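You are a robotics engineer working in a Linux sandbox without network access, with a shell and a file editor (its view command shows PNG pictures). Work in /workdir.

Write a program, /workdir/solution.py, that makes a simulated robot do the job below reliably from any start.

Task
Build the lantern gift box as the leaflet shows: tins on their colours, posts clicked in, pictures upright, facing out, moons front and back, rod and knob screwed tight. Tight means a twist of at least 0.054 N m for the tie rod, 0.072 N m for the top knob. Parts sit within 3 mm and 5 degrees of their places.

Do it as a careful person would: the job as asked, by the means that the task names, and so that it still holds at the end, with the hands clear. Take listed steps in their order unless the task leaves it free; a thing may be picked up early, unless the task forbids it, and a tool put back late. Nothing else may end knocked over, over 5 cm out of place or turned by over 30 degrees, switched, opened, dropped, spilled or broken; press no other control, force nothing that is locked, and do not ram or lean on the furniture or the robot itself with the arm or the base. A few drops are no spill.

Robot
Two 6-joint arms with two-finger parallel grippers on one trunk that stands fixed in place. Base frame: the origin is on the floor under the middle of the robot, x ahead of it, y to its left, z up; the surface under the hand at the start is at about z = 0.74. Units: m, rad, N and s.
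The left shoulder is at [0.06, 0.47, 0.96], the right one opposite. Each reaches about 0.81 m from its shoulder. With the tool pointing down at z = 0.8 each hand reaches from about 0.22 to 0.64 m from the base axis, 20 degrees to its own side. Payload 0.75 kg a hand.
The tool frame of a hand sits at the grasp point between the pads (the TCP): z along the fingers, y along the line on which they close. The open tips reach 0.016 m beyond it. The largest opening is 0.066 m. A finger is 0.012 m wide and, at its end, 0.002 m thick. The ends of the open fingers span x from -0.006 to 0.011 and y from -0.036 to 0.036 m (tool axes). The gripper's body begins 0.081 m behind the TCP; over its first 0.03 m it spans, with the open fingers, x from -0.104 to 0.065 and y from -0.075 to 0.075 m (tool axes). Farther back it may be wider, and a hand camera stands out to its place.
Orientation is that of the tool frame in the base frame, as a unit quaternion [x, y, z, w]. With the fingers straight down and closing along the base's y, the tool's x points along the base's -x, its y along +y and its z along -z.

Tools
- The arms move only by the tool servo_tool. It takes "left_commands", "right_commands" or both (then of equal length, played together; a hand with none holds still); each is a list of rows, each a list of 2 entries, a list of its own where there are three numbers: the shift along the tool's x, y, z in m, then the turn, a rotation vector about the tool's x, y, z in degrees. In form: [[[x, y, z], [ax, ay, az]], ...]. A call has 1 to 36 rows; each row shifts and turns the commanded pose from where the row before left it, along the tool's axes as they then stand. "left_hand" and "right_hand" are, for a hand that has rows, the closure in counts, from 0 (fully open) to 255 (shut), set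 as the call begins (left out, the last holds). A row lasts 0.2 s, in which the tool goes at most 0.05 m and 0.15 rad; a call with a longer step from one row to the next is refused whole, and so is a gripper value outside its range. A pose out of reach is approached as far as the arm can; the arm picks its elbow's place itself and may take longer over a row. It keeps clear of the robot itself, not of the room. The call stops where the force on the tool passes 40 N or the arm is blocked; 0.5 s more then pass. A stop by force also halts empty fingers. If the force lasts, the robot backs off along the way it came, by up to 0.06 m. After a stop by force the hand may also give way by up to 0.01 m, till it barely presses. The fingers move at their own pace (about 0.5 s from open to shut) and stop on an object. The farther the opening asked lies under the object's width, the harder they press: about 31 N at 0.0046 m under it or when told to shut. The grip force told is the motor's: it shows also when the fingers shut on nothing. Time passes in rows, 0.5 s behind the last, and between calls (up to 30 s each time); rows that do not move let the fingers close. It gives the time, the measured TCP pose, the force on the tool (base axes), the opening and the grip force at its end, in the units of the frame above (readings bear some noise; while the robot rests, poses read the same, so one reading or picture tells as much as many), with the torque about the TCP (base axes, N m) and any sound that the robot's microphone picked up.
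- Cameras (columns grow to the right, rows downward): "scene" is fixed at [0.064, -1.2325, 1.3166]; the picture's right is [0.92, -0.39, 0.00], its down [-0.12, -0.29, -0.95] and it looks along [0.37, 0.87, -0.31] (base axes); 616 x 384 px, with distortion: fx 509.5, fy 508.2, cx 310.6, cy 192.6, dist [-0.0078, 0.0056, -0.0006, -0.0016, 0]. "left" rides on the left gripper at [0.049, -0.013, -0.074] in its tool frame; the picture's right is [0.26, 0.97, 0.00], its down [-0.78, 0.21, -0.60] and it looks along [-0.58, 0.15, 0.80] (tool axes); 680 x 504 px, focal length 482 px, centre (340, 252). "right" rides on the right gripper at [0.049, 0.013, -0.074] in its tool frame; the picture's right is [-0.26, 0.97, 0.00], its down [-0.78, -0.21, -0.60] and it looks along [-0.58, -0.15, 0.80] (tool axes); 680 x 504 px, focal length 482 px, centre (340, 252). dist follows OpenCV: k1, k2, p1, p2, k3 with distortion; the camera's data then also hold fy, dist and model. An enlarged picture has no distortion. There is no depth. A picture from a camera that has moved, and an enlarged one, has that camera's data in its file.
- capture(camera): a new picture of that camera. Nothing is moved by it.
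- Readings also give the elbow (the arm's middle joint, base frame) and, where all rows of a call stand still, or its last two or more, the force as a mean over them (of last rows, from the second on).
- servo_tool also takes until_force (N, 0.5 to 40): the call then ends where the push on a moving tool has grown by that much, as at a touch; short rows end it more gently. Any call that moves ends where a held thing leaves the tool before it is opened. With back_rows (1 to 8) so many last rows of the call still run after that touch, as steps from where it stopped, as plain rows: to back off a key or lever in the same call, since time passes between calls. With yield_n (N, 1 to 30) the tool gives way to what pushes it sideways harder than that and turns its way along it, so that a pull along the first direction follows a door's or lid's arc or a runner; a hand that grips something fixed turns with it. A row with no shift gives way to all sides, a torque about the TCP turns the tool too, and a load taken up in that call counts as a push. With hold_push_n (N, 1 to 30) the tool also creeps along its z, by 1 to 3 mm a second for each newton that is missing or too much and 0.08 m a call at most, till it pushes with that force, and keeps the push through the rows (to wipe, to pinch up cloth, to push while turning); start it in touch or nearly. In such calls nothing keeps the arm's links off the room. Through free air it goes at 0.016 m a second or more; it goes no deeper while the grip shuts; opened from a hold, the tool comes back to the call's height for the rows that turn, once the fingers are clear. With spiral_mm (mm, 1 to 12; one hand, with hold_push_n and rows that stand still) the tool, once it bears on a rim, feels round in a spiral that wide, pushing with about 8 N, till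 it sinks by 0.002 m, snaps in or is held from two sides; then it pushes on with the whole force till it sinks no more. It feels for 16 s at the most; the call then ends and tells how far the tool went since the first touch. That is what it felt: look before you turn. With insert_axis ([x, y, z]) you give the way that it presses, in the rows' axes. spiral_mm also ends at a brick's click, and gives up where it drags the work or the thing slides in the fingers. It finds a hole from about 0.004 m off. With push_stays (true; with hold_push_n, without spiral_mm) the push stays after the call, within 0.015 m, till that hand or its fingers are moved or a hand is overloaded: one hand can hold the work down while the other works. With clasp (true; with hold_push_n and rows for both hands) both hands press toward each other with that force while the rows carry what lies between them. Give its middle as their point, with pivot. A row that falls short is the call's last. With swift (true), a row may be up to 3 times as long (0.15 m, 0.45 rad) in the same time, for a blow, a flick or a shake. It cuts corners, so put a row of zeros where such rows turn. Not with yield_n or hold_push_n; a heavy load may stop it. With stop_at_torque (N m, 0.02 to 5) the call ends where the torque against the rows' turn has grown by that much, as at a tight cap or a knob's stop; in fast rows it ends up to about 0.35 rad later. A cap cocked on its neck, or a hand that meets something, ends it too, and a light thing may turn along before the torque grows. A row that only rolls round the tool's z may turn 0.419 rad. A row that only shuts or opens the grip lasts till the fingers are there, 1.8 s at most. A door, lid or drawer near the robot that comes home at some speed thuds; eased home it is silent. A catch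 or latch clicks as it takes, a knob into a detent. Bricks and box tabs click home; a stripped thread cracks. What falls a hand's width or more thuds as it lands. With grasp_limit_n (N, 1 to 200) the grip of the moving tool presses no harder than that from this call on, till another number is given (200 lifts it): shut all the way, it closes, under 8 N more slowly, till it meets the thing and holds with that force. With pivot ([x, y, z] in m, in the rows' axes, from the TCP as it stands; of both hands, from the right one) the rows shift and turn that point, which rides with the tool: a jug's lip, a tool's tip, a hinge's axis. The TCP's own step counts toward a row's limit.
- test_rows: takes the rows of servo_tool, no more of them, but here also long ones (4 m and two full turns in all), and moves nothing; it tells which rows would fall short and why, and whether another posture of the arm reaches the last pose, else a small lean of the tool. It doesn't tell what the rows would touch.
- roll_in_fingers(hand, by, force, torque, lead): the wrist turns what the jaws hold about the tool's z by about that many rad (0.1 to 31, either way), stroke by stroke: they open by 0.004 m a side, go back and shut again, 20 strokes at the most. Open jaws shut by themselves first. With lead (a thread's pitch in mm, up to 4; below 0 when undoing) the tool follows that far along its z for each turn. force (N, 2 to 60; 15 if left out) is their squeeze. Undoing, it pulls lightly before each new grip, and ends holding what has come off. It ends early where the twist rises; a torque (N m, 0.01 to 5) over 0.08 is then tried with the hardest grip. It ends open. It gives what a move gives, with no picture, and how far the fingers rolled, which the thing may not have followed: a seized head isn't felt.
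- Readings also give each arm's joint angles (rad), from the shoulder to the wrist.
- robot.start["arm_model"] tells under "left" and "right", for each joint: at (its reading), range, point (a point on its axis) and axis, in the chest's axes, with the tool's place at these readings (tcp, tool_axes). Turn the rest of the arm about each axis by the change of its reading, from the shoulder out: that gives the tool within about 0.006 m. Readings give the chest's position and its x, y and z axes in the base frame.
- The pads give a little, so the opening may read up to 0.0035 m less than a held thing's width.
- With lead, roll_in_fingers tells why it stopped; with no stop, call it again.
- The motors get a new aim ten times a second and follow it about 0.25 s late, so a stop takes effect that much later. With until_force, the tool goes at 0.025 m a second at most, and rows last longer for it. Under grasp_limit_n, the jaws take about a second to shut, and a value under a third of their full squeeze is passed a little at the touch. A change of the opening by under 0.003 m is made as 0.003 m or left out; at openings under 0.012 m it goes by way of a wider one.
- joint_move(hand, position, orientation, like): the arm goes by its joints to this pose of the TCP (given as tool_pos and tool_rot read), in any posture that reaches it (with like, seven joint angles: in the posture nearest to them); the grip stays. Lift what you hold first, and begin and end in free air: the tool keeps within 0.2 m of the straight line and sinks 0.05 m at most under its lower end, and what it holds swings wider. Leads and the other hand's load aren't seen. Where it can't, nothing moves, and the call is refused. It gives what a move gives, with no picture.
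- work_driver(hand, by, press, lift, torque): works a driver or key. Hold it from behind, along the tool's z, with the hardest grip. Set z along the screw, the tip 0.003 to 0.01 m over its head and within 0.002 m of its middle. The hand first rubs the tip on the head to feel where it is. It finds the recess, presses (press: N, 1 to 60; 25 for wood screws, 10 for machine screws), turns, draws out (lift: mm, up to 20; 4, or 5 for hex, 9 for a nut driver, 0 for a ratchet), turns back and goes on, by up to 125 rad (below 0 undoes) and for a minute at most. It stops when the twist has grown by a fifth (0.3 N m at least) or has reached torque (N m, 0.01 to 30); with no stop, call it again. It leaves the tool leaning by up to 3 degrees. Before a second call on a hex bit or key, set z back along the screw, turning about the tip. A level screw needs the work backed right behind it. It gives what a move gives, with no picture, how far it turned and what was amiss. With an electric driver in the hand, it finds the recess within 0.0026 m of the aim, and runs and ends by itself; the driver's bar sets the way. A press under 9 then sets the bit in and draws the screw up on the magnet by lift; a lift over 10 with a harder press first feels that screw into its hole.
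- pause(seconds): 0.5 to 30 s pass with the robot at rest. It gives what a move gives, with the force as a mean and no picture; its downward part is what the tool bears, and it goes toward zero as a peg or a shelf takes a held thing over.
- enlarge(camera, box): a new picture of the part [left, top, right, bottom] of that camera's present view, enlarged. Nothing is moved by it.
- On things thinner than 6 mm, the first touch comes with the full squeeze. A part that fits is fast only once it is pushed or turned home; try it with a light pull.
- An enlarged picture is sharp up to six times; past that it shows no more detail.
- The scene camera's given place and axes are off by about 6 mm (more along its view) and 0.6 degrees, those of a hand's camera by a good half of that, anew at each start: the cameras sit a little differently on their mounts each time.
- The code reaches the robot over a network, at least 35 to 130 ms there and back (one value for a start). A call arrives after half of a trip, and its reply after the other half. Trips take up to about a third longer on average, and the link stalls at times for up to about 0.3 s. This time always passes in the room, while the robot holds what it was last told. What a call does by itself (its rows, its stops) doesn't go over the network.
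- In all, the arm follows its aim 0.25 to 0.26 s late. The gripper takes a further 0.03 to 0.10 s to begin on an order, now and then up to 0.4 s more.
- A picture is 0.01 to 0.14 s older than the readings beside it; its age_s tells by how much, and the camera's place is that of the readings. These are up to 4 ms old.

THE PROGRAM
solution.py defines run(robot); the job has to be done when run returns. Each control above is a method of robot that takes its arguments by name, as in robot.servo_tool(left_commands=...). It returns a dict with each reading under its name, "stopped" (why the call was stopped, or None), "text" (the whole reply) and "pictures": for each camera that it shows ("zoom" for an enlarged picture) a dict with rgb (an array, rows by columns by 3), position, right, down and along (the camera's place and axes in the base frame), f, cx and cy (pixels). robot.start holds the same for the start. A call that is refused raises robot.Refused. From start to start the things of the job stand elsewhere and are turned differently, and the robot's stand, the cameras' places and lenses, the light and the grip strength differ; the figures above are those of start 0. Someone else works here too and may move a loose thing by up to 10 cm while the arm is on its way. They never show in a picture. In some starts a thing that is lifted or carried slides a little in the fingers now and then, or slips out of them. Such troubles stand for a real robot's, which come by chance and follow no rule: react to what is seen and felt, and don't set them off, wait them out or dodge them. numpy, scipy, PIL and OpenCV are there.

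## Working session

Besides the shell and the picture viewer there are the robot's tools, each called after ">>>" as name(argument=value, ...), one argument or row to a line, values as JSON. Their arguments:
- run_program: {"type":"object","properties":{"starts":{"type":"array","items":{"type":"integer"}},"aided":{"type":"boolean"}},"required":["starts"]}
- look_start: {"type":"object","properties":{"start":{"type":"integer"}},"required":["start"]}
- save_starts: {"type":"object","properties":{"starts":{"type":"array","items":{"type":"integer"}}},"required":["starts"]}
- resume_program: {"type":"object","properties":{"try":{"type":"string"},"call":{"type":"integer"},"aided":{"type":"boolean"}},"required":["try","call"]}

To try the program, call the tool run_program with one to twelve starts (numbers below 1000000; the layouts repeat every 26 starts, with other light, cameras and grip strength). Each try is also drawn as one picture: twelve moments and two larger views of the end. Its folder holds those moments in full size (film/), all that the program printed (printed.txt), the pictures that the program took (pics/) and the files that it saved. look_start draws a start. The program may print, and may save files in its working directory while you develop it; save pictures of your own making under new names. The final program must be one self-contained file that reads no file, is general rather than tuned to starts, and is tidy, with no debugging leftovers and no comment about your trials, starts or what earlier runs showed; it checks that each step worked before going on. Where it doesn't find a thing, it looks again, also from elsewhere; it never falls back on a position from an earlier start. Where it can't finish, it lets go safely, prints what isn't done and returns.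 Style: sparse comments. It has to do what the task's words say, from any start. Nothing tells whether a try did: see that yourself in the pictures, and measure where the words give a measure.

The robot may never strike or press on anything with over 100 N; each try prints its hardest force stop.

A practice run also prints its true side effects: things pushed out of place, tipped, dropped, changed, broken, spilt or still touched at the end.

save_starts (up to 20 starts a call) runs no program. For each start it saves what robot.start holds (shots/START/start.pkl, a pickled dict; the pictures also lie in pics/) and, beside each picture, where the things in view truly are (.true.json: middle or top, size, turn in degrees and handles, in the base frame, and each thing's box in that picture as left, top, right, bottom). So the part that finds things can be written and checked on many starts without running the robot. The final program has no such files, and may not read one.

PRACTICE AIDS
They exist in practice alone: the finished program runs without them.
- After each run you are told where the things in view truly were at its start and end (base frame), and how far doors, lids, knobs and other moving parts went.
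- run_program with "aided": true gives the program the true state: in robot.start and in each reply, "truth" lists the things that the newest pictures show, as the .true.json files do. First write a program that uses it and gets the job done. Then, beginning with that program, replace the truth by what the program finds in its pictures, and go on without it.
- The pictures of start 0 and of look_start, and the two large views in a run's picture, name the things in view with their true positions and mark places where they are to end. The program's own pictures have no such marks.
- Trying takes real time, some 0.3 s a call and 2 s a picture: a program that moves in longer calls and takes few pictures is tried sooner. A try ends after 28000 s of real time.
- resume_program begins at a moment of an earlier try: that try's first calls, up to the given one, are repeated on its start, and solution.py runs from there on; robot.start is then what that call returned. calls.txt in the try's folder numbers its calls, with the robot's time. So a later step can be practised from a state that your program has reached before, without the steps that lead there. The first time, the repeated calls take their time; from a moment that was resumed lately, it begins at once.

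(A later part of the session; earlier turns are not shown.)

```bash
cd /workdir && cat src/f_find.py
```

```text
# ---------------------------------------------------------------- finding the kit

RACK_REGION = ((0.42, 0.66), (0.05, 0.38))
BASE_REGION = ((0.38, 0.70), (-0.22, 0.10))
TRAY_REGION = ((0.26, 0.72), (-0.60, -0.08))
NOOKS = ((0.3, 0.22), (0.3, 0.42), (0.48, 0.25), (0.62, 0.44), (0.46, 0.0), (0.63, 0.0), (0.28, -0.2), (0.5, -0.25))
COLOURS = ("orange", "green", "purple", "white")


def middle_of(region, height=0.03):
    return np.r_[np.mean(region, 1), TABLE + height]


def around(point, reach):
    return [(x - reach, x + reach) for x in point[:2]]


class Kit(Cell):
    """Knows the parts, and finds them on the table."""

    def __init__(self, robot):
        super().__init__(robot)

        def stock(name, shape, width, slots):
            return [Part(name, shape, width, slot, self.rack) for slot in slots]
        self.base, self.rack = Body("base", base_shape()), Body("rack", rack_shape())
        self.tins, self.posts = stock("tin", tin_shape(), 40, TIN_SLOTS), stock("post", post_shape(), 18, POST_SLOTS)
        self.panels, (self.rod,) = stock("panel", panel_shape(), 2, PANEL_SLOTS), stock("rod", rod_shape(), 12, [ROD_SLOT])
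        self.roofs = [Part(name, roof_shape(*size), 2 * size[3]) for name, size in (("large roof", LARGE_ROOF), ("small roof", SMALL_ROOF))]
        self.knob = Part("knob", knob_shape(), 29)
        self.wells = self.front = self.moons = self.rack_home = None

    def discover(self, arm, body, yaws, region, hidden=()):
        """Finds the base or the rack anew, which needs no calibrated arm."""
        self.calibration.forget(body)
        self.rest(arm.mate)
        before, middle, targets = body.T, middle_of(region, 0.05), self.family(body, ["panel"])
        stances = [level(0, 0, body.place[2], yaw * DEG) for yaw in yaws]
        scene = [other for other in self.scene if other not in hidden]

        def guesses(view):
            yield from self.candidates([view], body, scene, stances, region, 0.006)
            for reach in (40, 120):
                body.T = before
                Loose(body, 1, 1).hunt([view], targets, scene, (reach, reach, 0), (0, 0, 18), 12)
                yield body.T
        for azimuth in arm.heading(middle) - arm.sign * np.array([0, 25, -25, 45]):
            view = self.look(arm, middle, azimuth + np.array([0, 15, -15, 35, -35]), (0.42, 0.37, 0.3), (0, 10, 20), [*hidden, *self.family(body)])
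            if not self.calibration.knows(arm):
                self.measure_mount(arm, [view])
            for body.T in guesses(view):
                if self.sight(arm, view, body, targets, 46, 0.55, hidden):
                    self.calibration.solve()
                    return view
            body.T = before
        raise Missing(body, "is nowhere to be seen")

    def relocate(self, body):
        """Finds the base or the rack near where it was, turned much the same way."""
        arm = self.left if body is self.rack or self.right.load is not None else self.right
        self.discover(arm, body, yaw_of(body.T) / DEG + np.arange(-30, 31, 5), around(body.place, 0.14))

    def calibrate(self, arm, body, targets, focus, looks, least):
        """Sights a landmark from several sides; returns the views in which it was found."""
        views, failed = [], False
        for azimuths, distance, tilts in looks:
            try:
                view = self.look(arm, apply(body.T, focus), azimuths, (distance, distance + 0.05, distance + 0.12), tilts)
            except NoView:
                continue
            if self.sight(arm, view, body, targets, 60):
                self.calibration.solve()
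                views.append(view)
            elif failed:
                raise Missing(body)
            else:
                failed = True
        if len(views) < least:
            raise Missing(body, "isn't clearly seen")
        return views

    def survey_rack(self):
        arm, rack, views = self.left, self.rack, []
        targets = [rack, self.rod] + self.tins + self.posts + self.panels[:2]
        if not self.calibration.knows(arm):
            unknown = Body("unknown", Shape().box((380, 0, 740), (750, 520, 970)))
            rack.T, self.things = level(*middle_of(RACK_REGION, 0)), [unknown] + targets + self.panels[2:]
            views.append(self.discover(arm, rack, range(-21, 22, 3), RACK_REGION, [unknown]))
        self.things = targets + self.panels[2:]
        looks = [((-85, -70), 0.33, (10,)), ((-40,), 0.3, (30, 20)), ((15, 0), 0.36, (25, 10)), ((-25,), 0.33, (0,))]
        views += self.calibrate(arm, rack, targets, (-0.02, 0, 0.08), looks, 3)
        self.measure_mount(arm, views)
        self.calibration.solve()
        patch = np.array(square(8, TIN_HEIGHT) + [p for z in (35, 50, 74) for p in square(14.4, z) + ring(20.4, z, 2)[1::2]]) * MM
        self.tins = [self.tins[i] for i in self.sort_colours(arm, rack, [apply(tin.pose, patch) for tin in self.tins])]
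        face = np.array([(-1.6, y, z) for y in (-45, -35, 35, 45) for z in (70, 90, 105, 115)]) * MM
        for (blue,) in self.tally(arm, rack, ["blue"], [apply(panel.pose, face) for panel in self.panels]):
            if np.diff(np.sort(blue))[1] > 0.25:
                self.moons = [self.panels[i] for i in np.argsort(blue)[2:]]
                for panel in self.panels:
                    panel.shape = panel_shape("moon" if panel in self.moons else "blossoms")
                return

    def survey_base(self):
        arm, base, views = self.right, self.base, []
        if not self.calibration.knows(arm):
            base.T, self.things = level(*middle_of(BASE_REGION, FEET)), self.family(self.rack) + [base]
            views.append(self.discover(arm, base, range(0, 90, 5), BASE_REGION))
        self.rest(self.left)
        looks = [((100, 85), 0.3, (10, 20)), ((-5, 10), 0.3, (20, 10)), ((50,), 0.24, (35, 25)), ((45,), 0.28, (0, 10))]
        views += self.calibrate(arm, base, [base], EZ * DECK * MM, looks, 3)
        self.measure_mount(arm, views)
        self.calibration.solve()
        self.orient_base()
        self.rest(arm)
        self.calibrate(self.left, base, [base], EZ * DECK * MM, [((-70, -55, -45), 0.32, (15, 25, 35)), ((-95, -85, -60), 0.34, (25, 35, 15, 45))], 1)
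        self.rest(self.left)

    def orient_base(self):
        """Finds each colour's well. The front, with the label, is the side of the orange and the green one."""
        wells = np.array(square(WELL, DECK - WELL_DEPTH)) * MM
        floors = [apply(self.base.pose, well + np.array(square(3, WELL_DEPTH + 0.5)) * MM) for well in wells]
        self.wells = wells[self.sort_colours(self.right, self.base, floors)]
        self.front = unit((self.wells[0] + self.wells[1]) * [1, 1, 0])
        if norm(self.front) < 0.5:
            raise Missing(self.base, "isn't coloured as in the leaflet")

    def tally(self, arm, body, colours, patches):
        """The share of each colour in each patch of points on a body, from ever more views."""
        shares, counts, points = np.zeros((len(colours), len(patches))), np.zeros(len(patches)), np.vstack(patches)
        for n, turn in enumerate((0, 15, -15, 40, -40)):
            azimuths = arm.heading(points.mean(0)) + turn + np.array([0, 10, -10])
            view = self.look(arm, points, azimuths, (0.3, 0.35, 0.26)) if n else arm.capture()
            for i, P in enumerate(patches):
                P = P[view.clear(P, self.scene, margin=0.0)]
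                if len(P):
                    counts[i] += len(P)
                    shares[:, i] += [view.shows(colour, P).sum() for colour in colours]
            if counts.min() >= 3:
                note("   tally", colours, (shares / counts).round(2).tolist(), counts)  #dbg
                yield shares / counts
        raise Missing(body, "doesn't show its colours")

    def sort_colours(self, arm, body, patches):
        """Which of four patches has each of the tins' colours."""
        for shares in self.tally(arm, body, COLOURS[:3], patches):
            scores = sorted((shares[range(3), order[:3]].sum(), order) for order in itertools.permutations(range(4)))
            if scores[-1][0] - scores[-2][0] > 0.25:
                return list(scores[-1][1])

    def follow_rack(self, view):
        """The rack is light and shifts a little whenever something is drawn from it."""
        rack, before, targets = self.rack, self.rack.T, self.family(self.rack, ["panel"])
        self.calibration.forget(rack)
        loose = Loose(rack, (2, 2, 0.3), (0.05, 0.05, 1))
        starts = [before] + loose.guesses([view], targets, self.scene, (9, 9, 0), (0, 0, 3))
        hits, share = best_fit([view], targets, [loose], self.scene, starts).support()
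        note("   rack", hits, round(share, 2), untwist(inv(before) @ rack.T) / spread(1, 1))  #dbg
        rack.T = level(*rack.place[:2], before[2, 3], yaw_of(rack.T)) if hits > 60 and share > 0.45 else before

    def confirm(self, arm, part):
        """Makes sure that a thing is within a few millimetres of where it is thought to be, and measures it anew if it is loose."""
        view, before, stocked = arm.capture(), part.T, part.parent is self.rack
        if stocked:
            self.follow_rack(view)
        middle = frame(part.shape.ball[0], part.pose[:3, :3].T)
        if stocked and part.name == "panel":
            Loose(part, 1, 1).hunt([view], [part], self.scene, (0, 5, 0), (0, 6, 0), 8)
        else:
            Loose(part, 1, 1, middle).hunt([view], [part], self.scene, (6, 6, 0), 0, 4)
        fit = Fit([view], [part], [Loose(part, (2, 2, 0.7), (0.5, 0.5, 1.5 if part.pose[2, 2] > 0.9 else 5), middle)], self.scene, (10, 6, 3, 2))
        hits, share = fit.support()
        note("   confirm", part.name, fit.support(), untwist(inv(before) @ part.T) / spread(1, 1))  #dbg
        snap(view, self.family(self.rack) if stocked else [part], self.scene, "take")  #dbg
        found = hits > 25 and share > (0.35 if part.parent else 0.5)
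        if not found or part.parent or part in (self.base, self.rack):
            part.T = before
        if not found:
            raise Missing(part)

    def seated(self, arm, part):
        """Whether the part shows in its place on the base."""
        view, box = arm.capture(), [body for body in self.family(self.base, ("tin", "panel")) if body is not part]
        loose = [Loose(part, 1, 1), Loose(self.base, (2, 2, 0.5), (0.1, 0.1, 1))]
        fit = Fit([view], [part] + box, loose, self.scene, (8, 5, 3, 2))
        (hits, share), offset = fit.support([part]), loose[0].offset
        note("   seated", part.name, (hits, round(share, 2)), offset / spread(1, 1), loose[1].offset / spread(1, 1))  #dbg
        snap(view, [part] + box, self.scene, "seated")  #dbg
        fit.undo()
        return hits > 15 and share > 0.35 and norm(offset[:3]) < 0.003

    def glance(self, arm, part, turn=0):
        points = apply(part.pose, part.shape.skin[::max(1, len(part.shape.skin) // 40)])
        self.rest(arm.mate)
        azimuths = arm.heading(part.place) + turn + np.array([0, 20, -20, 40, -40, 60, -60])
        self.travel(arm, self.viewpoint(arm, points, azimuths, (0.26, 0.32), (15, 30, 5), [part]), still=4)

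    def find_part(self, part):
        """Looks for a part in its place on the base, and then all over the table."""
        arm = self.left if part.slot is not None else self.right
        arm.grip(0.066)
        if part.goal is not None and norm((self.base.pose @ part.goal)[:2, 3] - part.place[:2]) < 0.04:
            part.parent, part.T = self.base, part.goal
            for turn in (-30, 30):
                self.glance(arm, part, turn)
                if self.seated(arm, part):
                    return
        if part.slot is not None:
            self.relocate(self.rack)
            self.find_loose(part)
        elif part is self.knob:
            self.find_knob()
        else:
            self.find_roofs([part])

    def find_loose(self, part):
        """Looks for something from the rack around where it was last, and then farther and farther away."""
        part.attach(None)
        last = part.T
        nearest = part.middle[:2]
        for point in [nearest] + sorted(NOOKS, key=lambda nook: norm(nook - nearest)):
            for spread_out in (30, 50):
                arm, patch = self.left if point[1] > -0.08 else self.right, np.array(square(0.04, TABLE + 0.04, *point))
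                self.rest(arm.mate)
                views = [self.look(arm, patch, arm.heading(patch.mean(0)) + side * (spread_out + np.array([0, -15, 15, -30])),
                                   (0.3, 0.35, 0.26), (0, -15, 10, 20), [part], True) for side in (-1, 1)]
                found, point = self.study(views, part, last)
                if found:
                    return
                if point is None:
                    break
        raise Trouble(f"the {part.name} is nowhere to be seen")

    def clearance(self, part):
        """How far a loose part is from resting on anything; below zero if it sinks in."""
        skin, others = apply(part.T, part.shape.skin), [other for other in self.things + [self.room] if other is not part]
        if any(norm(other.middle - part.middle) < 0.012 for other in others):
            return -np.inf
        return min([skin[:, 2].min() - TABLE] + [other.shape.gap(other.shape.unsunk(apply(inv(other.pose), skin)), 0.01) for other in others])

    def chances(self, views, part, last, blobs):
        """Poses from which to fit a loose part: as it was, in holes, on blobs of its colour, and standing or lying near those."""
        scene, core = [self.room] + self.things, frame(part.shape.core)

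        def near(T, shift, turn, pivot=None):
            part.T = T
            return Loose(part, 1, 1, pivot).guesses(views, [part], scene, shift, turn, 6)
        yield [last] + near(last, (15, 15, 15), 0, core)
        for body in (self.rack, self.base):
            for T in [body.pose @ frame(floor) for name, floor, *_ in body.shape.holes if name == part.name]:
                if views[1].inside(views[1].project(apply(T, part.shape.core)), 40):
                    yield [T] + near(T, 0, (15, 15, 0)) + near(shifted(T, EZ * 0.007), (8, 8, 0), (25, 25, 0))
        for _, T in blobs:
            yield [start for P in self.postures(part, T, last, False) for start in [P] + near(P, 12, 0, core)]
        stances = [rot(EZ * yaw * DEG) @ rot(EY * np.pi / 2) for yaw in range(0, 180, 30)] + [np.eye(3)]
        for T, z, R in itertools.product([T for score, T in blobs if score > 0.2] + [last], (0, 0.029), stances):
            height = TABLE + z - ((part.shape.skin - part.shape.core) @ R[2]).min()
            yield near(frame((*(T @ core)[:2, 3], height), R) @ inv(core), (21, 21, 0), (0, 0, 15), core @ frame(R=R.T))

    def study(self, views, part, last):
        """Fits a loose part where it may stand, lean or lie. Tells whether it is found, else where a closer look may pay."""
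        scene, core = [self.room] + self.things, frame(part.shape.core)
        colour = COLOURS[self.tins.index(part)] if part in self.tins else {"post": "dark", "rod": "gold", "panel": "painted"}[part.name]
        blobs, loose = self.sift(views, part, colour, scene), [Loose(part, 5, 8, core), Loose(views[1].camera, 1, 0.2)]
        best = nothing = (-np.inf, 0, 0, last)

        def fitted(starts):
            fit = best_fit(views, [part], loose, scene, starts, (14, 10, 7, 5, 3, 2))
            note("   study", part.name, fit.fits, fit.support(), part.middle / MM, part.T[:3, 2], round(self.clearance(part) / MM, 1))  #dbg
            return (fit.worth(0.35), *fit.support(), part.T) if abs(self.clearance(part)) < 0.006 else nothing
        for starts in self.chances(views, part, last, blobs):
            best = max(best, fitted(starts), key=lambda fit: fit[0])
            if best[0] > 4 and best[2] > 0.7:
                break
        worth, hits, share, part.T = max(best, fitted(self.postures(part, best[3], last)), key=lambda fit: fit[0] - 0.5 * (fit is best))
        self.stats = worth, hits, share  #dbg
        note("   blobs", [(round(float(s), 2), (T @ core)[:3, 3] / MM) for s, T in blobs], hits, share)  #dbg
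        for view in views: snap(view, [part], scene, "loose")  #dbg
        if hits < 70 or share < 0.5 or worth < 2.5:
            part.T = last
            return False, (blobs[0][1] @ core)[:2, 3] if blobs and blobs[0][0] > 0.2 else None
        for name, floor, *_ in self.rack.shape.holes:
            if name == part.name and norm(apply(self.rack.T, floor) - part.place) < 0.007 and part.T[2, 2] > 0.997:
                part.parent, part.slot = self.rack, frame(floor)
                part.T = part.slot
                break
        return True, None

    @staticmethod
    def postures(part, T, last, flips=True):
        """The poses that give a part the same outline; first the one that has its foot nearest to where that was."""
        core, flat = frame(part.shape.core), part.name == "panel"
        rolls = {"panel": (0, 180), "post": (0, 30, 60)}.get(part.name, (0,))
        poses = [(T if flat or flips else belly_down(T)) @ core @ frame(R=rot(EX * flip * DEG) @ rot(EZ * roll * DEG)) @ inv(core)
                 for flip in range(0, 360 if flips else 1, 90 if flat else 180) for roll in rolls]
        foot = np.array([EY, -EY]) * (0.06 if flat else 0.0)
        return sorted(poses, key=lambda P: norm((apply(P, foot) - apply(last, foot))[:, :2]) - 0.01 * P[2, 2])

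    def tray_views(self):
        """Ever more views of the table on the right, to begin with two."""
        views = []
        for azimuth, point in ((20, (0.54, -0.28)), (-10, (0.5, -0.36)), (50, (0.46, -0.22)), (-30, (0.42, -0.46)), (10, (0.56, -0.46)), (60, (0.34, -0.3))):
            views.append(self.look(self.right, (*point, TABLE), (azimuth, azimuth + 15, azimuth - 15), (0.42, 0.36), keep=True))
            if len(views) > 1:
                yield views

    def find_roofs(self, roofs):
        self.things = [body for body in self.things if body not in roofs]
        stances = [level(0, 0, TABLE + TRAY_TOP * MM, yaw * DEG) for yaw in range(0, 90, 5)]
        for views in self.tray_views():
            for roof in [roof for roof in roofs if roof not in self.things]:
                scene, roof.parent = [roof, self.room] + self.things, None
                for roof.T in self.candidates(views, roof, scene, stances, TRAY_REGION, 0.006):
                    Loose(roof, 1, 1).hunt(views, [roof], scene, (15, 15, 0), (0, 0, 9))
                    fit = Fit(views, [roof], [Loose(roof, (4, 4, 6), (1, 1, 3))], scene, (12, 8, 5, 3, 2))
                    note("   roof", roof.name, fit.support(), roof.place, yaw_of(roof.T) / DEG, rotvec(roof.T)[:2] / DEG)  #dbg
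                    for view in views: snap(view, [roof], scene, "roof")  #dbg
                    if fit.support()[0] > 100 and fit.support()[1] > 0.55:
                        self.things.append(roof)
                        break
            if all(roof in self.things for roof in roofs):
                return
        raise Trouble("a roof is nowhere to be seen")

    def find_knob(self):
        knob, stances = self.knob, self.knob_stances(60)
        self.things = [body for body in self.things if body is not knob]
        knob.parent = None
        for views in self.tray_views():
            for T in self.candidates(views, knob, [self.room] + self.things, stances, TRAY_REGION, 0.005, 2):
                if self.study_knob(apply(T, KNOB_MIDDLE)):
                    return
        raise Trouble("the knob is nowhere to be seen")

    @staticmethod
    def knob_stances(step):
        lying = [rot(EZ * yaw * DEG) @ rot(EY * np.pi / 2) for yaw in range(0, 360, step)]
        return [frame(EZ * (TABLE + 0.02) - R @ KNOB_MIDDLE, R) for R in [np.eye(3)] + lying]

    def study_knob(self, point):
        """Finds out from close by whether the knob stands or lies there, and how."""
        arm, knob = self.right, self.knob
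        views = [self.look(arm, point, arm.heading(point) + side * np.array([35, 20, 50]), (0.2, 0.24), (10, 20, 0), keep=True) for side in (-1, 1)]
        fits, scene = [], [knob, self.room] + self.things
        for T in self.candidates(views, knob, scene, self.knob_stances(60), around(point, 0.015), 0.002, 1):
            for stance in self.knob_stances(30):
                knob.T = shifted(stance, apply(T, KNOB_MIDDLE) * [1, 1, 0])
                fit = Fit(views, [knob], [Loose(knob, 6, (15, 15, 0.01), frame(KNOB_MIDDLE))], scene, (16, 12, 8, 5, 3, 2))
                fits.append((*fit.support(), knob.T))
        hits, share, knob.T = max(fits, key=lambda fit: fit[0] * fit[1], default=(0, 0, knob.T))
        note("   knob", hits, share, apply(knob.T, KNOB_MIDDLE), knob.T[:3, 2], sorted(f[0] for f in fits)[::-1])  #dbg
        for view in views: snap(view, [knob], scene, "knob")  #dbg
        if hits > 40 and share > 0.5:
            self.things = [body for body in self.things if body is not knob] + [knob]
            return True
        return False
```

```bash
cd /workdir && cat src/e_cell.py
```

```text
# ---------------------------------------------------------------- moving about and looking

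class Cell:
    """Both arms and the things around them."""

    def __init__(self, robot):
        self.left, self.right = self.arms = Arm(robot, "left"), Arm(robot, "right")
        self.left.mate, self.right.mate = self.right, self.left
        self.calibration = Calibration(self.arms)
        self.room = Body("room", room_shape())
        self.things = []
        self.dice, self.stray = np.random.default_rng(0), 0.0

    @property
    def scene(self):
        return [self.room] + self.things + self.left.bodies + self.right.bodies

    def gap(self, arm, q, ignore=(), opening=None, limit=0.03, load=True, ghosts=()):
        """How near the arm, at these joint angles, and its load come to anything else."""
        T, points, axes = arm.chain.walk(q)
        hand = arm.hand.shape if opening is None else hand_shape(round(opening / MM))
        clouds = [apply(T, hand.skin), apply(T @ arm.camera.T, arm.camera.shape.skin)]
        if load and arm.load is not None:
            clouds.append(apply(T @ arm.load.T, arm.load.shape.skin))
        clouds += [apply(pose, link.shape.skin[::3]) for pose, link in zip(arm.link_poses(points, axes), arm.links)]
        others = [b for b in [*self.things, self.room, *arm.mate.bodies, *ghosts] if b is not arm.load and b not in ignore]
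        poses = [b.pose for b in others]
        middles = np.array([apply(pose, b.shape.ball[0]) for b, pose in zip(others, poses)])
        radii = np.array([b.shape.ball[1] for b in others])
        for P in clouds:
            lo, hi = P.min(0), P.max(0)
            limit = min(limit, lo[2] - TABLE)
            apart = np.linalg.norm(np.maximum(0, np.maximum(lo - middles, middles - hi)), axis=1) - radii
            for i in np.flatnonzero(apart < limit + 0.02):
                more = 0.015 if others[i] in arm.mate.bodies or others[i] in ghosts else 0.0
                limit = others[i].shape.gap(apply(inv(poses[i]), P), limit + more) - more
        return limit

    def room_for(self, body, pose, limit):
        """How near a body would come to other things at this pose."""
        return min(other.shape.gap(apply(inv(other.pose) @ pose, body.shape.skin), limit)
                   for other in self.things + [self.room] if not other.rides_on(body))

    def whim(self):
        """Breaks near ties another way each time that a step is tried again."""
        return 0.15 * self.stray * self.dice.uniform()

    def route(self, arm, goal, margin=0.022):
        """A joint path to the goal that keeps clear of everything."""
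        start = arm.q
        ends = [(arm.chain.pose(q)[:3, 3], self.gap(arm, q)) for q in (start, goal)]
        if min(self.gap(arm, goal, self.things), 0.01) < min(self.gap(arm, goal, self.things + arm.mate.bodies), 0.01):
            return None

        def leg(a, b):
            n = int(np.abs((b - a) * [0.6, 0.6, 0.5, 0.3, 0.3, 0.14]).sum() / 0.03) + 1
            return [a + (b - a) * (k + 1) / n for k in range(n)]

        @functools.lru_cache(None)
        def free(a, b):
            path = leg(np.array(a), np.array(b))
            for q in path[1::2] + path[::2]:
                p = arm.chain.pose(q)[:3, 3]
                need = min([margin] + [gap - 0.3 * abs(gap) - 0.001 + 0.15 * norm((p - end) * [1, 1, 0.2]) for end, gap in ends])
                if self.gap(arm, q, limit=margin + 1e-6) < need:
                    return False
            return True

        def raised(q, height, aside=(0, 0, 0)):
            T = shifted(arm.chain.pose(q), EZ * height + aside)
            inward = unit((arm.chain.shoulder - T[:3, 3]) * [1, 1, 0])
            upright = frame(T[:3, 3], swing(T[:3, 2], -EZ) @ T[:3, :3])
            for back, righted in itertools.product(np.arange(0, 0.2, 0.01), (0, 0.5, 1) if arm.chain.stretch(T) < 0.9 else (0,)):
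                found = arm.chain.solve(shifted(blend(T, upright, righted), inward * back), q[5])
                if found is not None:
                    return found
            return q

        def ways():
            yield []
            heights = (0, 0.05, 0.1, 0.16, 0.23)
            for a, b in sorted(itertools.product(heights, heights), key=sum)[1:]:
                yield [raised(q, h) for q, h in ((start, a), (goal, b)) if h]
            for n in range(240):
                (a, b, c), asides = self.dice.choice(heights, 3), self.dice.normal(0, 0.09, (3, 3)) * [1, 1, 0]
                middle = raised(start + self.dice.uniform() * (goal - start), c, asides[2])
                yield [raised(start, a, asides[0] * a * n / 30), middle, raised(goal, b, asides[1] * b * n / 30)]

        for vias in ways():
            stops = [start] + vias + [goal]
            if all(free(tuple(a), tuple(b)) for a, b in zip(stops, stops[1:])):
                return list(zip(stops, stops[1:]))
        return None

    def back_off(self, arm):
        """Lifts the hand, and what it holds, straight up till it is clear."""
        path = [arm.q]
        while len(path) < 22 and self.gap(arm, path[-1], arm.mate.bodies) < 0.011:
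            q = arm.chain.solve(shifted(arm.pose, EZ * 0.01 * len(path)), arm.q[5], 0.99)
            if q is None:
                break
            path.append(q)
        if len(path) > 1:
            arm.follow(path[1:], still=2)

    def rest(self, arm):
        goal = arm.solve(frame((0.3, 0.4 * arm.sign, 1.08), aim(-0.2 * arm.sign)), np.zeros(6))
        if np.abs(goal - arm.q).max() > 0.08:
            self.travel(arm, goal, 0, False)

    def travel(self, arm, goal, still=3, make_way=True):
        if goal is arm.q:
            return
        legs, path = self.route(arm, goal), []
        if legs is None and make_way:
            self.rest(arm.mate)
            legs = self.route(arm, goal) or self.route(arm, goal, 0.012)
        if legs is None:
            raise Trouble(f"no free way for the {arm.side} arm")
        for a, b in legs:
            poses = [arm.chain.pose(a + (b - a) * s) for s in np.linspace(0, 1, 7)]
            n = int(6 * max(np.linalg.norm(untwist(inv(A) @ B).reshape(2, 3) / [[0.04], [0.125]], axis=1).max()
                            for A, B in zip(poses, poses[1:]))) + 1
            path += [a + (b - a) * (k + 1) / n for k in range(n)] + [b]
        if arm.follow(path, still=still):
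            raise Trouble(f"the {arm.side} arm met something on its way")

    def viewpoint(self, arm, points, azimuths, distances=(0.27,), tilts=(10, 0, 25, 40), hidden=(), ghosts=(), stay=False):
        """Joint angles from which the arm's camera sees most of the points, for the first azimuths that serve."""
        points = np.reshape(points, (-1, 3))
        hand = Body("hand", arm.hand.shape)
        lens = View({"rgb": np.zeros((504, 680, 3), np.uint8), "f": 482.0, "cx": 340.0, "cy": 252.0}, Body("lens", None, arm.camera.T, hand))
        blockers = [b for b in [hand, self.room, *self.things, *arm.mate.bodies] if b not in hidden and b is not arm.load]
        options = [(0.0, arm.q)] if stay and norm(arm.camera.place - points.mean(0)) < max(distances) else []
        for (i, azimuth), (j, distance), (k, tilt) in itertools.product(*map(enumerate, (azimuths, distances, tilts))):
            R = aim((azimuth + self.stray) * DEG, tilt * DEG)
            q = arm.chain.solve(frame(points.mean(0) - R @ apply(arm.camera.T, EZ * distance), R), 0.0, 0.97)
            if q is not None:
                options.append((0.05 + 0.15 * i / len(azimuths) + 0.04 * j + 0.01 * k, q))
        best = (-np.inf, None)
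        for cost, q in sorted(options, key=lambda o: o[0]):
            if 1 - cost > best[0]:
                hand.T = arm.chain.pose(q)
                score = (lens.clear(points, blockers, margin=0.002) & lens.inside(lens.project(points), 35)).mean() - cost
                if score > best[0] and self.gap(arm, q, ghosts=ghosts) >= 0.022:
                    best = (score, q)
        if best[1] is None:
            raise NoView(f"the {arm.side} hand finds no place to look from")
        note("   viewpoint", round(best[0], 2), best[1] is arm.q, (arm.chain.pose(best[1]) @ arm.camera.T)[:3, 2:].T)  #dbg
        return best[1]

    def candidates(self, views, body, scene, stances, region, step, count=3):
        """The poses within a region where the pictures' colours suit the body, and what stands in it, best."""
        parts = [part for part in self.family(body) if part is not body] + [body]
        marks = [(colour, apply(inv(body.pose) @ part.pose, P), weight) for part in parts for colour, P, weight in part.shape.marks]
        if not marks:
            return
        (x0, x1), (y0, y1) = region
        places = np.array(list(itertools.product(np.arange(x0, x1, step), np.arange(y0, y1, step), [0.0])))
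        others = [other for other in scene if other not in parts]
        score = sum(view.scan(marks, others, stances, places, TABLE + 0.03) for view in views) / len(views)
        for other in others:
            if other in self.things:
                score[:, other.shape.distances(apply(inv(other.pose), places + EZ * (TABLE + 0.02))) < 0.4 * body.shape.ball[1]] = -1
        for _ in range(count):
            k, i = np.unravel_index(score.argmax(), score.shape)
            note("   candidate", body.name, round(score[k, i], 2), places[i] + stances[k][:3, 3], round(yaw_of(stances[k]) / DEG))  #dbg
            if score[k, i] < 0.15:
                return
            yield shifted(stances[k], places[i])
            score[:, np.linalg.norm(places - places[i], axis=1) < 3 * step] = -1

    def sift(self, views, part, colour, scene, count=4):
        """Scores and poses of a part, in any posture, where the pictures show its colour within its outline and not around it."""
        dice, middle, (P, weight) = self.dice, part.shape.core, part.shape.probes
        corners = np.vstack([hull.points for hull in part.shape.hulls]) - middle
        frees = [view.unhidden([body for body in scene if body is not part], TABLE + 0.036) for view in views]

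        def floor(R):
            return TABLE - (R[:, 2] @ corners.T).min(1)

        def rate(R, p, blur):
            points, height = P @ R.transpose(0, 2, 1) + p[:, None], p[:, 2] - floor(R)
            votes = [view.sample(view.project(points), free * view.vote(colour, blur)) @ weight for view, free in zip(views, frees)]
            return np.mean(votes, 0) - 20 * np.maximum(-height, 0) - 4 * np.maximum(height - 0.032, 0)
        seeds = []
        for view, free in zip(views, frees):
            chance = np.maximum(free * view.vote(colour), 1e-9).ravel().astype(float)
            rows, columns = np.unravel_index(dice.choice(len(chance), 6000, p=chance / chance.sum()), free.shape)
            R = Rotation.from_euler("ZY", np.c_[dice.uniform(0, 360, 6000), dice.uniform(-30, 200, 6000).clip(0, 90)], True).as_matrix()
            seeds.append((R, view.onto(np.c_[columns, rows], (floor(R) + dice.choice([0, 0.029], 6000))[:, None])))
        R, p = (np.concatenate(x) for x in zip(*seeds))
        best = np.argsort(-rate(R, p, 6))[:200]
        for scale in np.geomspace(12, 1.5, 14):
            R, p = np.repeat(R[best], 30, 0), np.repeat(p[best], 30, 0)
            step = dice.normal(0, spread(scale, scale), (len(p), 6)) * (dice.random((len(p), 6)) < 0.4) * (np.arange(len(p)) % 30 > 0)[:, None]
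            R, p = R @ Rotation.from_rotvec(step[:, 3:]).as_matrix(), p + (R @ step[:, :3, None])[..., 0]
            score = rate(R, p, max(2, scale / 2))
            best = score.reshape(-1, 30).argmax(1) + np.arange(0, len(p), 30)
        found = []
        for i in best[np.argsort(-score[best])]:
            T = frame(p[i] - R[i] @ middle, R[i])
            if score[i] > 0.08 and len(found) < count and all(norm(p[i] - apply(other, middle)) > 0.02 for _, other in found):
                found.append((score[i], T))
        return found

    def align(self, view, body, targets, scene, reach):
        """Turns a body about the camera so that the targets' edges lie roughly on the picture's."""
        rolls = np.arange(-6, 7, 1.5) * DEG if reach > 45 else (0.0,)
        shift, roll = view.slide(targets, scene, reach, rolls)
        turn = rot(np.array([-shift[1], shift[0], 0]) / view.f) @ rot(EZ * roll)
        camera = view.camera.pose
        body.T = rigid(body.T @ inv(body.pose) @ camera @ frame(R=turn) @ inv(camera) @ body.pose)

    def sight(self, arm, view, body, targets, reach=15, least=0.5, hidden=()):
        """Measures a landmark from the camera and hands that to the calibration."""
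        before, scene = body.T.copy(), [other for other in self.scene if other not in hidden]
        self.align(view, body, targets, scene, reach)
        loose = Loose(body, 20, 5, inv(body.pose) @ arm.camera.pose)
        fit = Fit([view], targets, [loose], scene, (12, 8, 5, 3, 2))
        hits, share = fit.support()
        good = hits > 60 and share > least
        note("   sight", arm.side, body.name, hits, round(share, 2), untwist(inv(before) @ body.T) / spread(1, 1))  #dbg
        snap(view, targets, scene, "sight")  #dbg
        moved = norm(body.place - before[:3, 3]) > (np.inf, 0.03, 0.008)[min(self.calibration.count(arm, body), 2)]
        if good and not moved:
            self.calibration.add(arm, body, fit.covariance(body))
        body.T = before
        if good and moved:
            raise Missing(body)
        return good

    def measure_mount(self, arm, views):
        """Finds the camera's place on the hand from where the open fingers show."""
        before, starts = arm.camera.T, []
        for depth in np.arange(-0.012, 0.013, 0.004):
            arm.camera.T = arm.mount @ frame(EZ * depth)
            shift = np.median([view.slide([arm.hand], [], 60)[0] for view in views], 0)
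            starts.append(arm.camera.T @ frame(np.r_[-shift / views[0].f * (0.1 - depth), 0]))
        loose = Loose(arm.camera, (3.5, 3.5, 5), 0.35)
        fit = best_fit(views, [arm.hand], [loose], [], starts, (8, 5, 3, 2, 1.5), 3)
        note("   mount", arm.side, untwist(inv(arm.mount) @ arm.camera.T) / spread(1, 1), fit.support(), fit.fits)  #dbg
        if fit.support()[1] > 0.8:
            self.calibration.mounts[arm] = arm.camera.T.copy(), fit.covariance(arm.camera) + np.diag(spread(0.3, 0.1) ** 2)
        else:
            arm.camera.T = before

    def look(self, arm, points, azimuths, distances, tilts=(10, 0, 25, 40), hidden=(), keep=False):
        self.travel(arm, self.viewpoint(arm, points, azimuths, distances, tilts, hidden), still=4)
        return arm.capture(keep)

    def choose(self, arm, part, options, opening, lift, release=None, good=0.007):
        """Of the options (cost, tool pose on the part, place for the part), the cheapest that the arm reaches with room to spare."""
        known = {}

        def hover(pose):
            """Around a lying part the fingertips may come right down to the table."""
            return 0.006 if pose[2, 2] < 0.5 else 0.0

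        def check(T, low, height, opening, ignore=()):
            key = T.tobytes()
            if key not in known:
                poses = [arm.chain.solve(shifted(T, EZ * h), 0.0, 0.98) for h in (low, height)]
                known[key] = None
                if all(q is not None for q in poses):
                    strain = 8 * abs(poses[0][3]) + 5 * abs(poses[0][5]) + 500 * max(0, arm.chain.stretch(shifted(T, EZ * height)) - 0.95)
                    known[key] = strain, functools.cache(lambda: min(self.gap(arm, q, [*ignore, *arm.mate.bodies], opening, good, load=False)
                                                                     for q in (poses[0], (3 * poses[0] + poses[1]) / 4)))
            return known[key]

        ranked = []
        for cost, G, place in options:
            pick = check(part.pose @ G, hover(part.pose), lift[0], opening)
            put = pick and (place is None and (0.0, lambda: good) or check(place @ G, hover(place), lift[1], release or opening, (part,)))
            if put:
                ranked.append((cost + pick[0] + put[0], pick[1], put[1], G, place))
        best = (np.inf, None)
        for cost, pick, put, G, place in sorted(ranked, key=lambda o: o[0]):
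            if cost >= best[0]:
                break
            if cost + 10000 * (good - pick()) < best[0]:
                room = min(pick(), put())
                cost += 10000 * (good - room) + 1000 * (room < 0.001)
                if room > 0.001 - 0.0003 * abs(self.stray) and cost < best[0]:
                    best = (cost, (G, place))
                    chosen = (round(cost), round(room / MM, 1), len(ranked))  #dbg
        if best[1] is None:
            raise NoGrip(f"no way to take the {part.name}")
        note("   choose", part.name, chosen, "pick z", (part.pose @ best[1][0])[:3, 2], "at", best[1][0][:3, 3] / MM)  #dbg
        return best[1]

    def family(self, body, but=()):
        return [other for other in self.things if other.rides_on(body) and other.name not in but]

    def watch(self, arm, part, floor=0.0):
        """Fits a held part and the box to both hands' pictures, also on the guess that either has slid; gives how well the part fits."""
        views, base, scene = [arm.mate.capture(), arm.capture()], self.base, self.scene
        self.calibration.forget(base)
        base.T = level(*base.place, yaw_of(base.T))
        box, before = self.family(base, ("tin", "panel")), (part.T, base.T)
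        in_hand = Loose(part, (4, 0.8, 4), (1.2, 4, 0.8), inv(part.T) @ frame(EZ * 0.008))
        on_table = [Loose(base, (3, 3, 1), (0.2, 0.2, 2)), Loose(arm.mate.hand, 1, 0.2)]
        best_fit(views, box, on_table, scene, [base.T] + on_table[0].guesses(views, box, scene, (14, 14, 0), (0, 0, 7), 7))
        starts = [part.T] + in_hand.guesses(views, [part], scene, (7, 0, 7), (0, 6, 0), 6, 2)
        part.T = shifted(part.T, arm.pose[2, :3] * -0.008)
        starts += in_hand.guesses(views, [part], scene, (16, 0, 16), (0, 20, 0), 10, 3)
        lowest = (base.pose @ part.goal)[2, 3] + floor - 0.003
        best_fit(views, [part], [in_hand], scene, starts, possible=lambda: part.place[2] > lowest)
        fit = Fit(views, [part] + box, [in_hand] + on_table, scene, (5, 3, 2))
        box_share, part_share = fit.support(box)[1], fit.support([part])[1]
        self.stats = [fit.support([part], v) for v in views], fit.support([part]), fit.support(box), best_fit.fits  #dbg
        note("   watch", part.name, [(h, round(s, 2)) for b in ([part], box) for v in views for h, s in [fit.support(b, v)]], best_fit.fits, untwist(before[0] @ inv(part.T)) / spread(1, 1), untwist(inv(before[1]) @ self.base.T) / spread(1, 1))  #dbg
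        for view in views: snap(view, [part] + box, self.scene, "watch")  #dbg
        arm.mate.update()
        if box_share < 0.3:
            part.T, base.T = before
            raise Missing(base)
        return part_share
```

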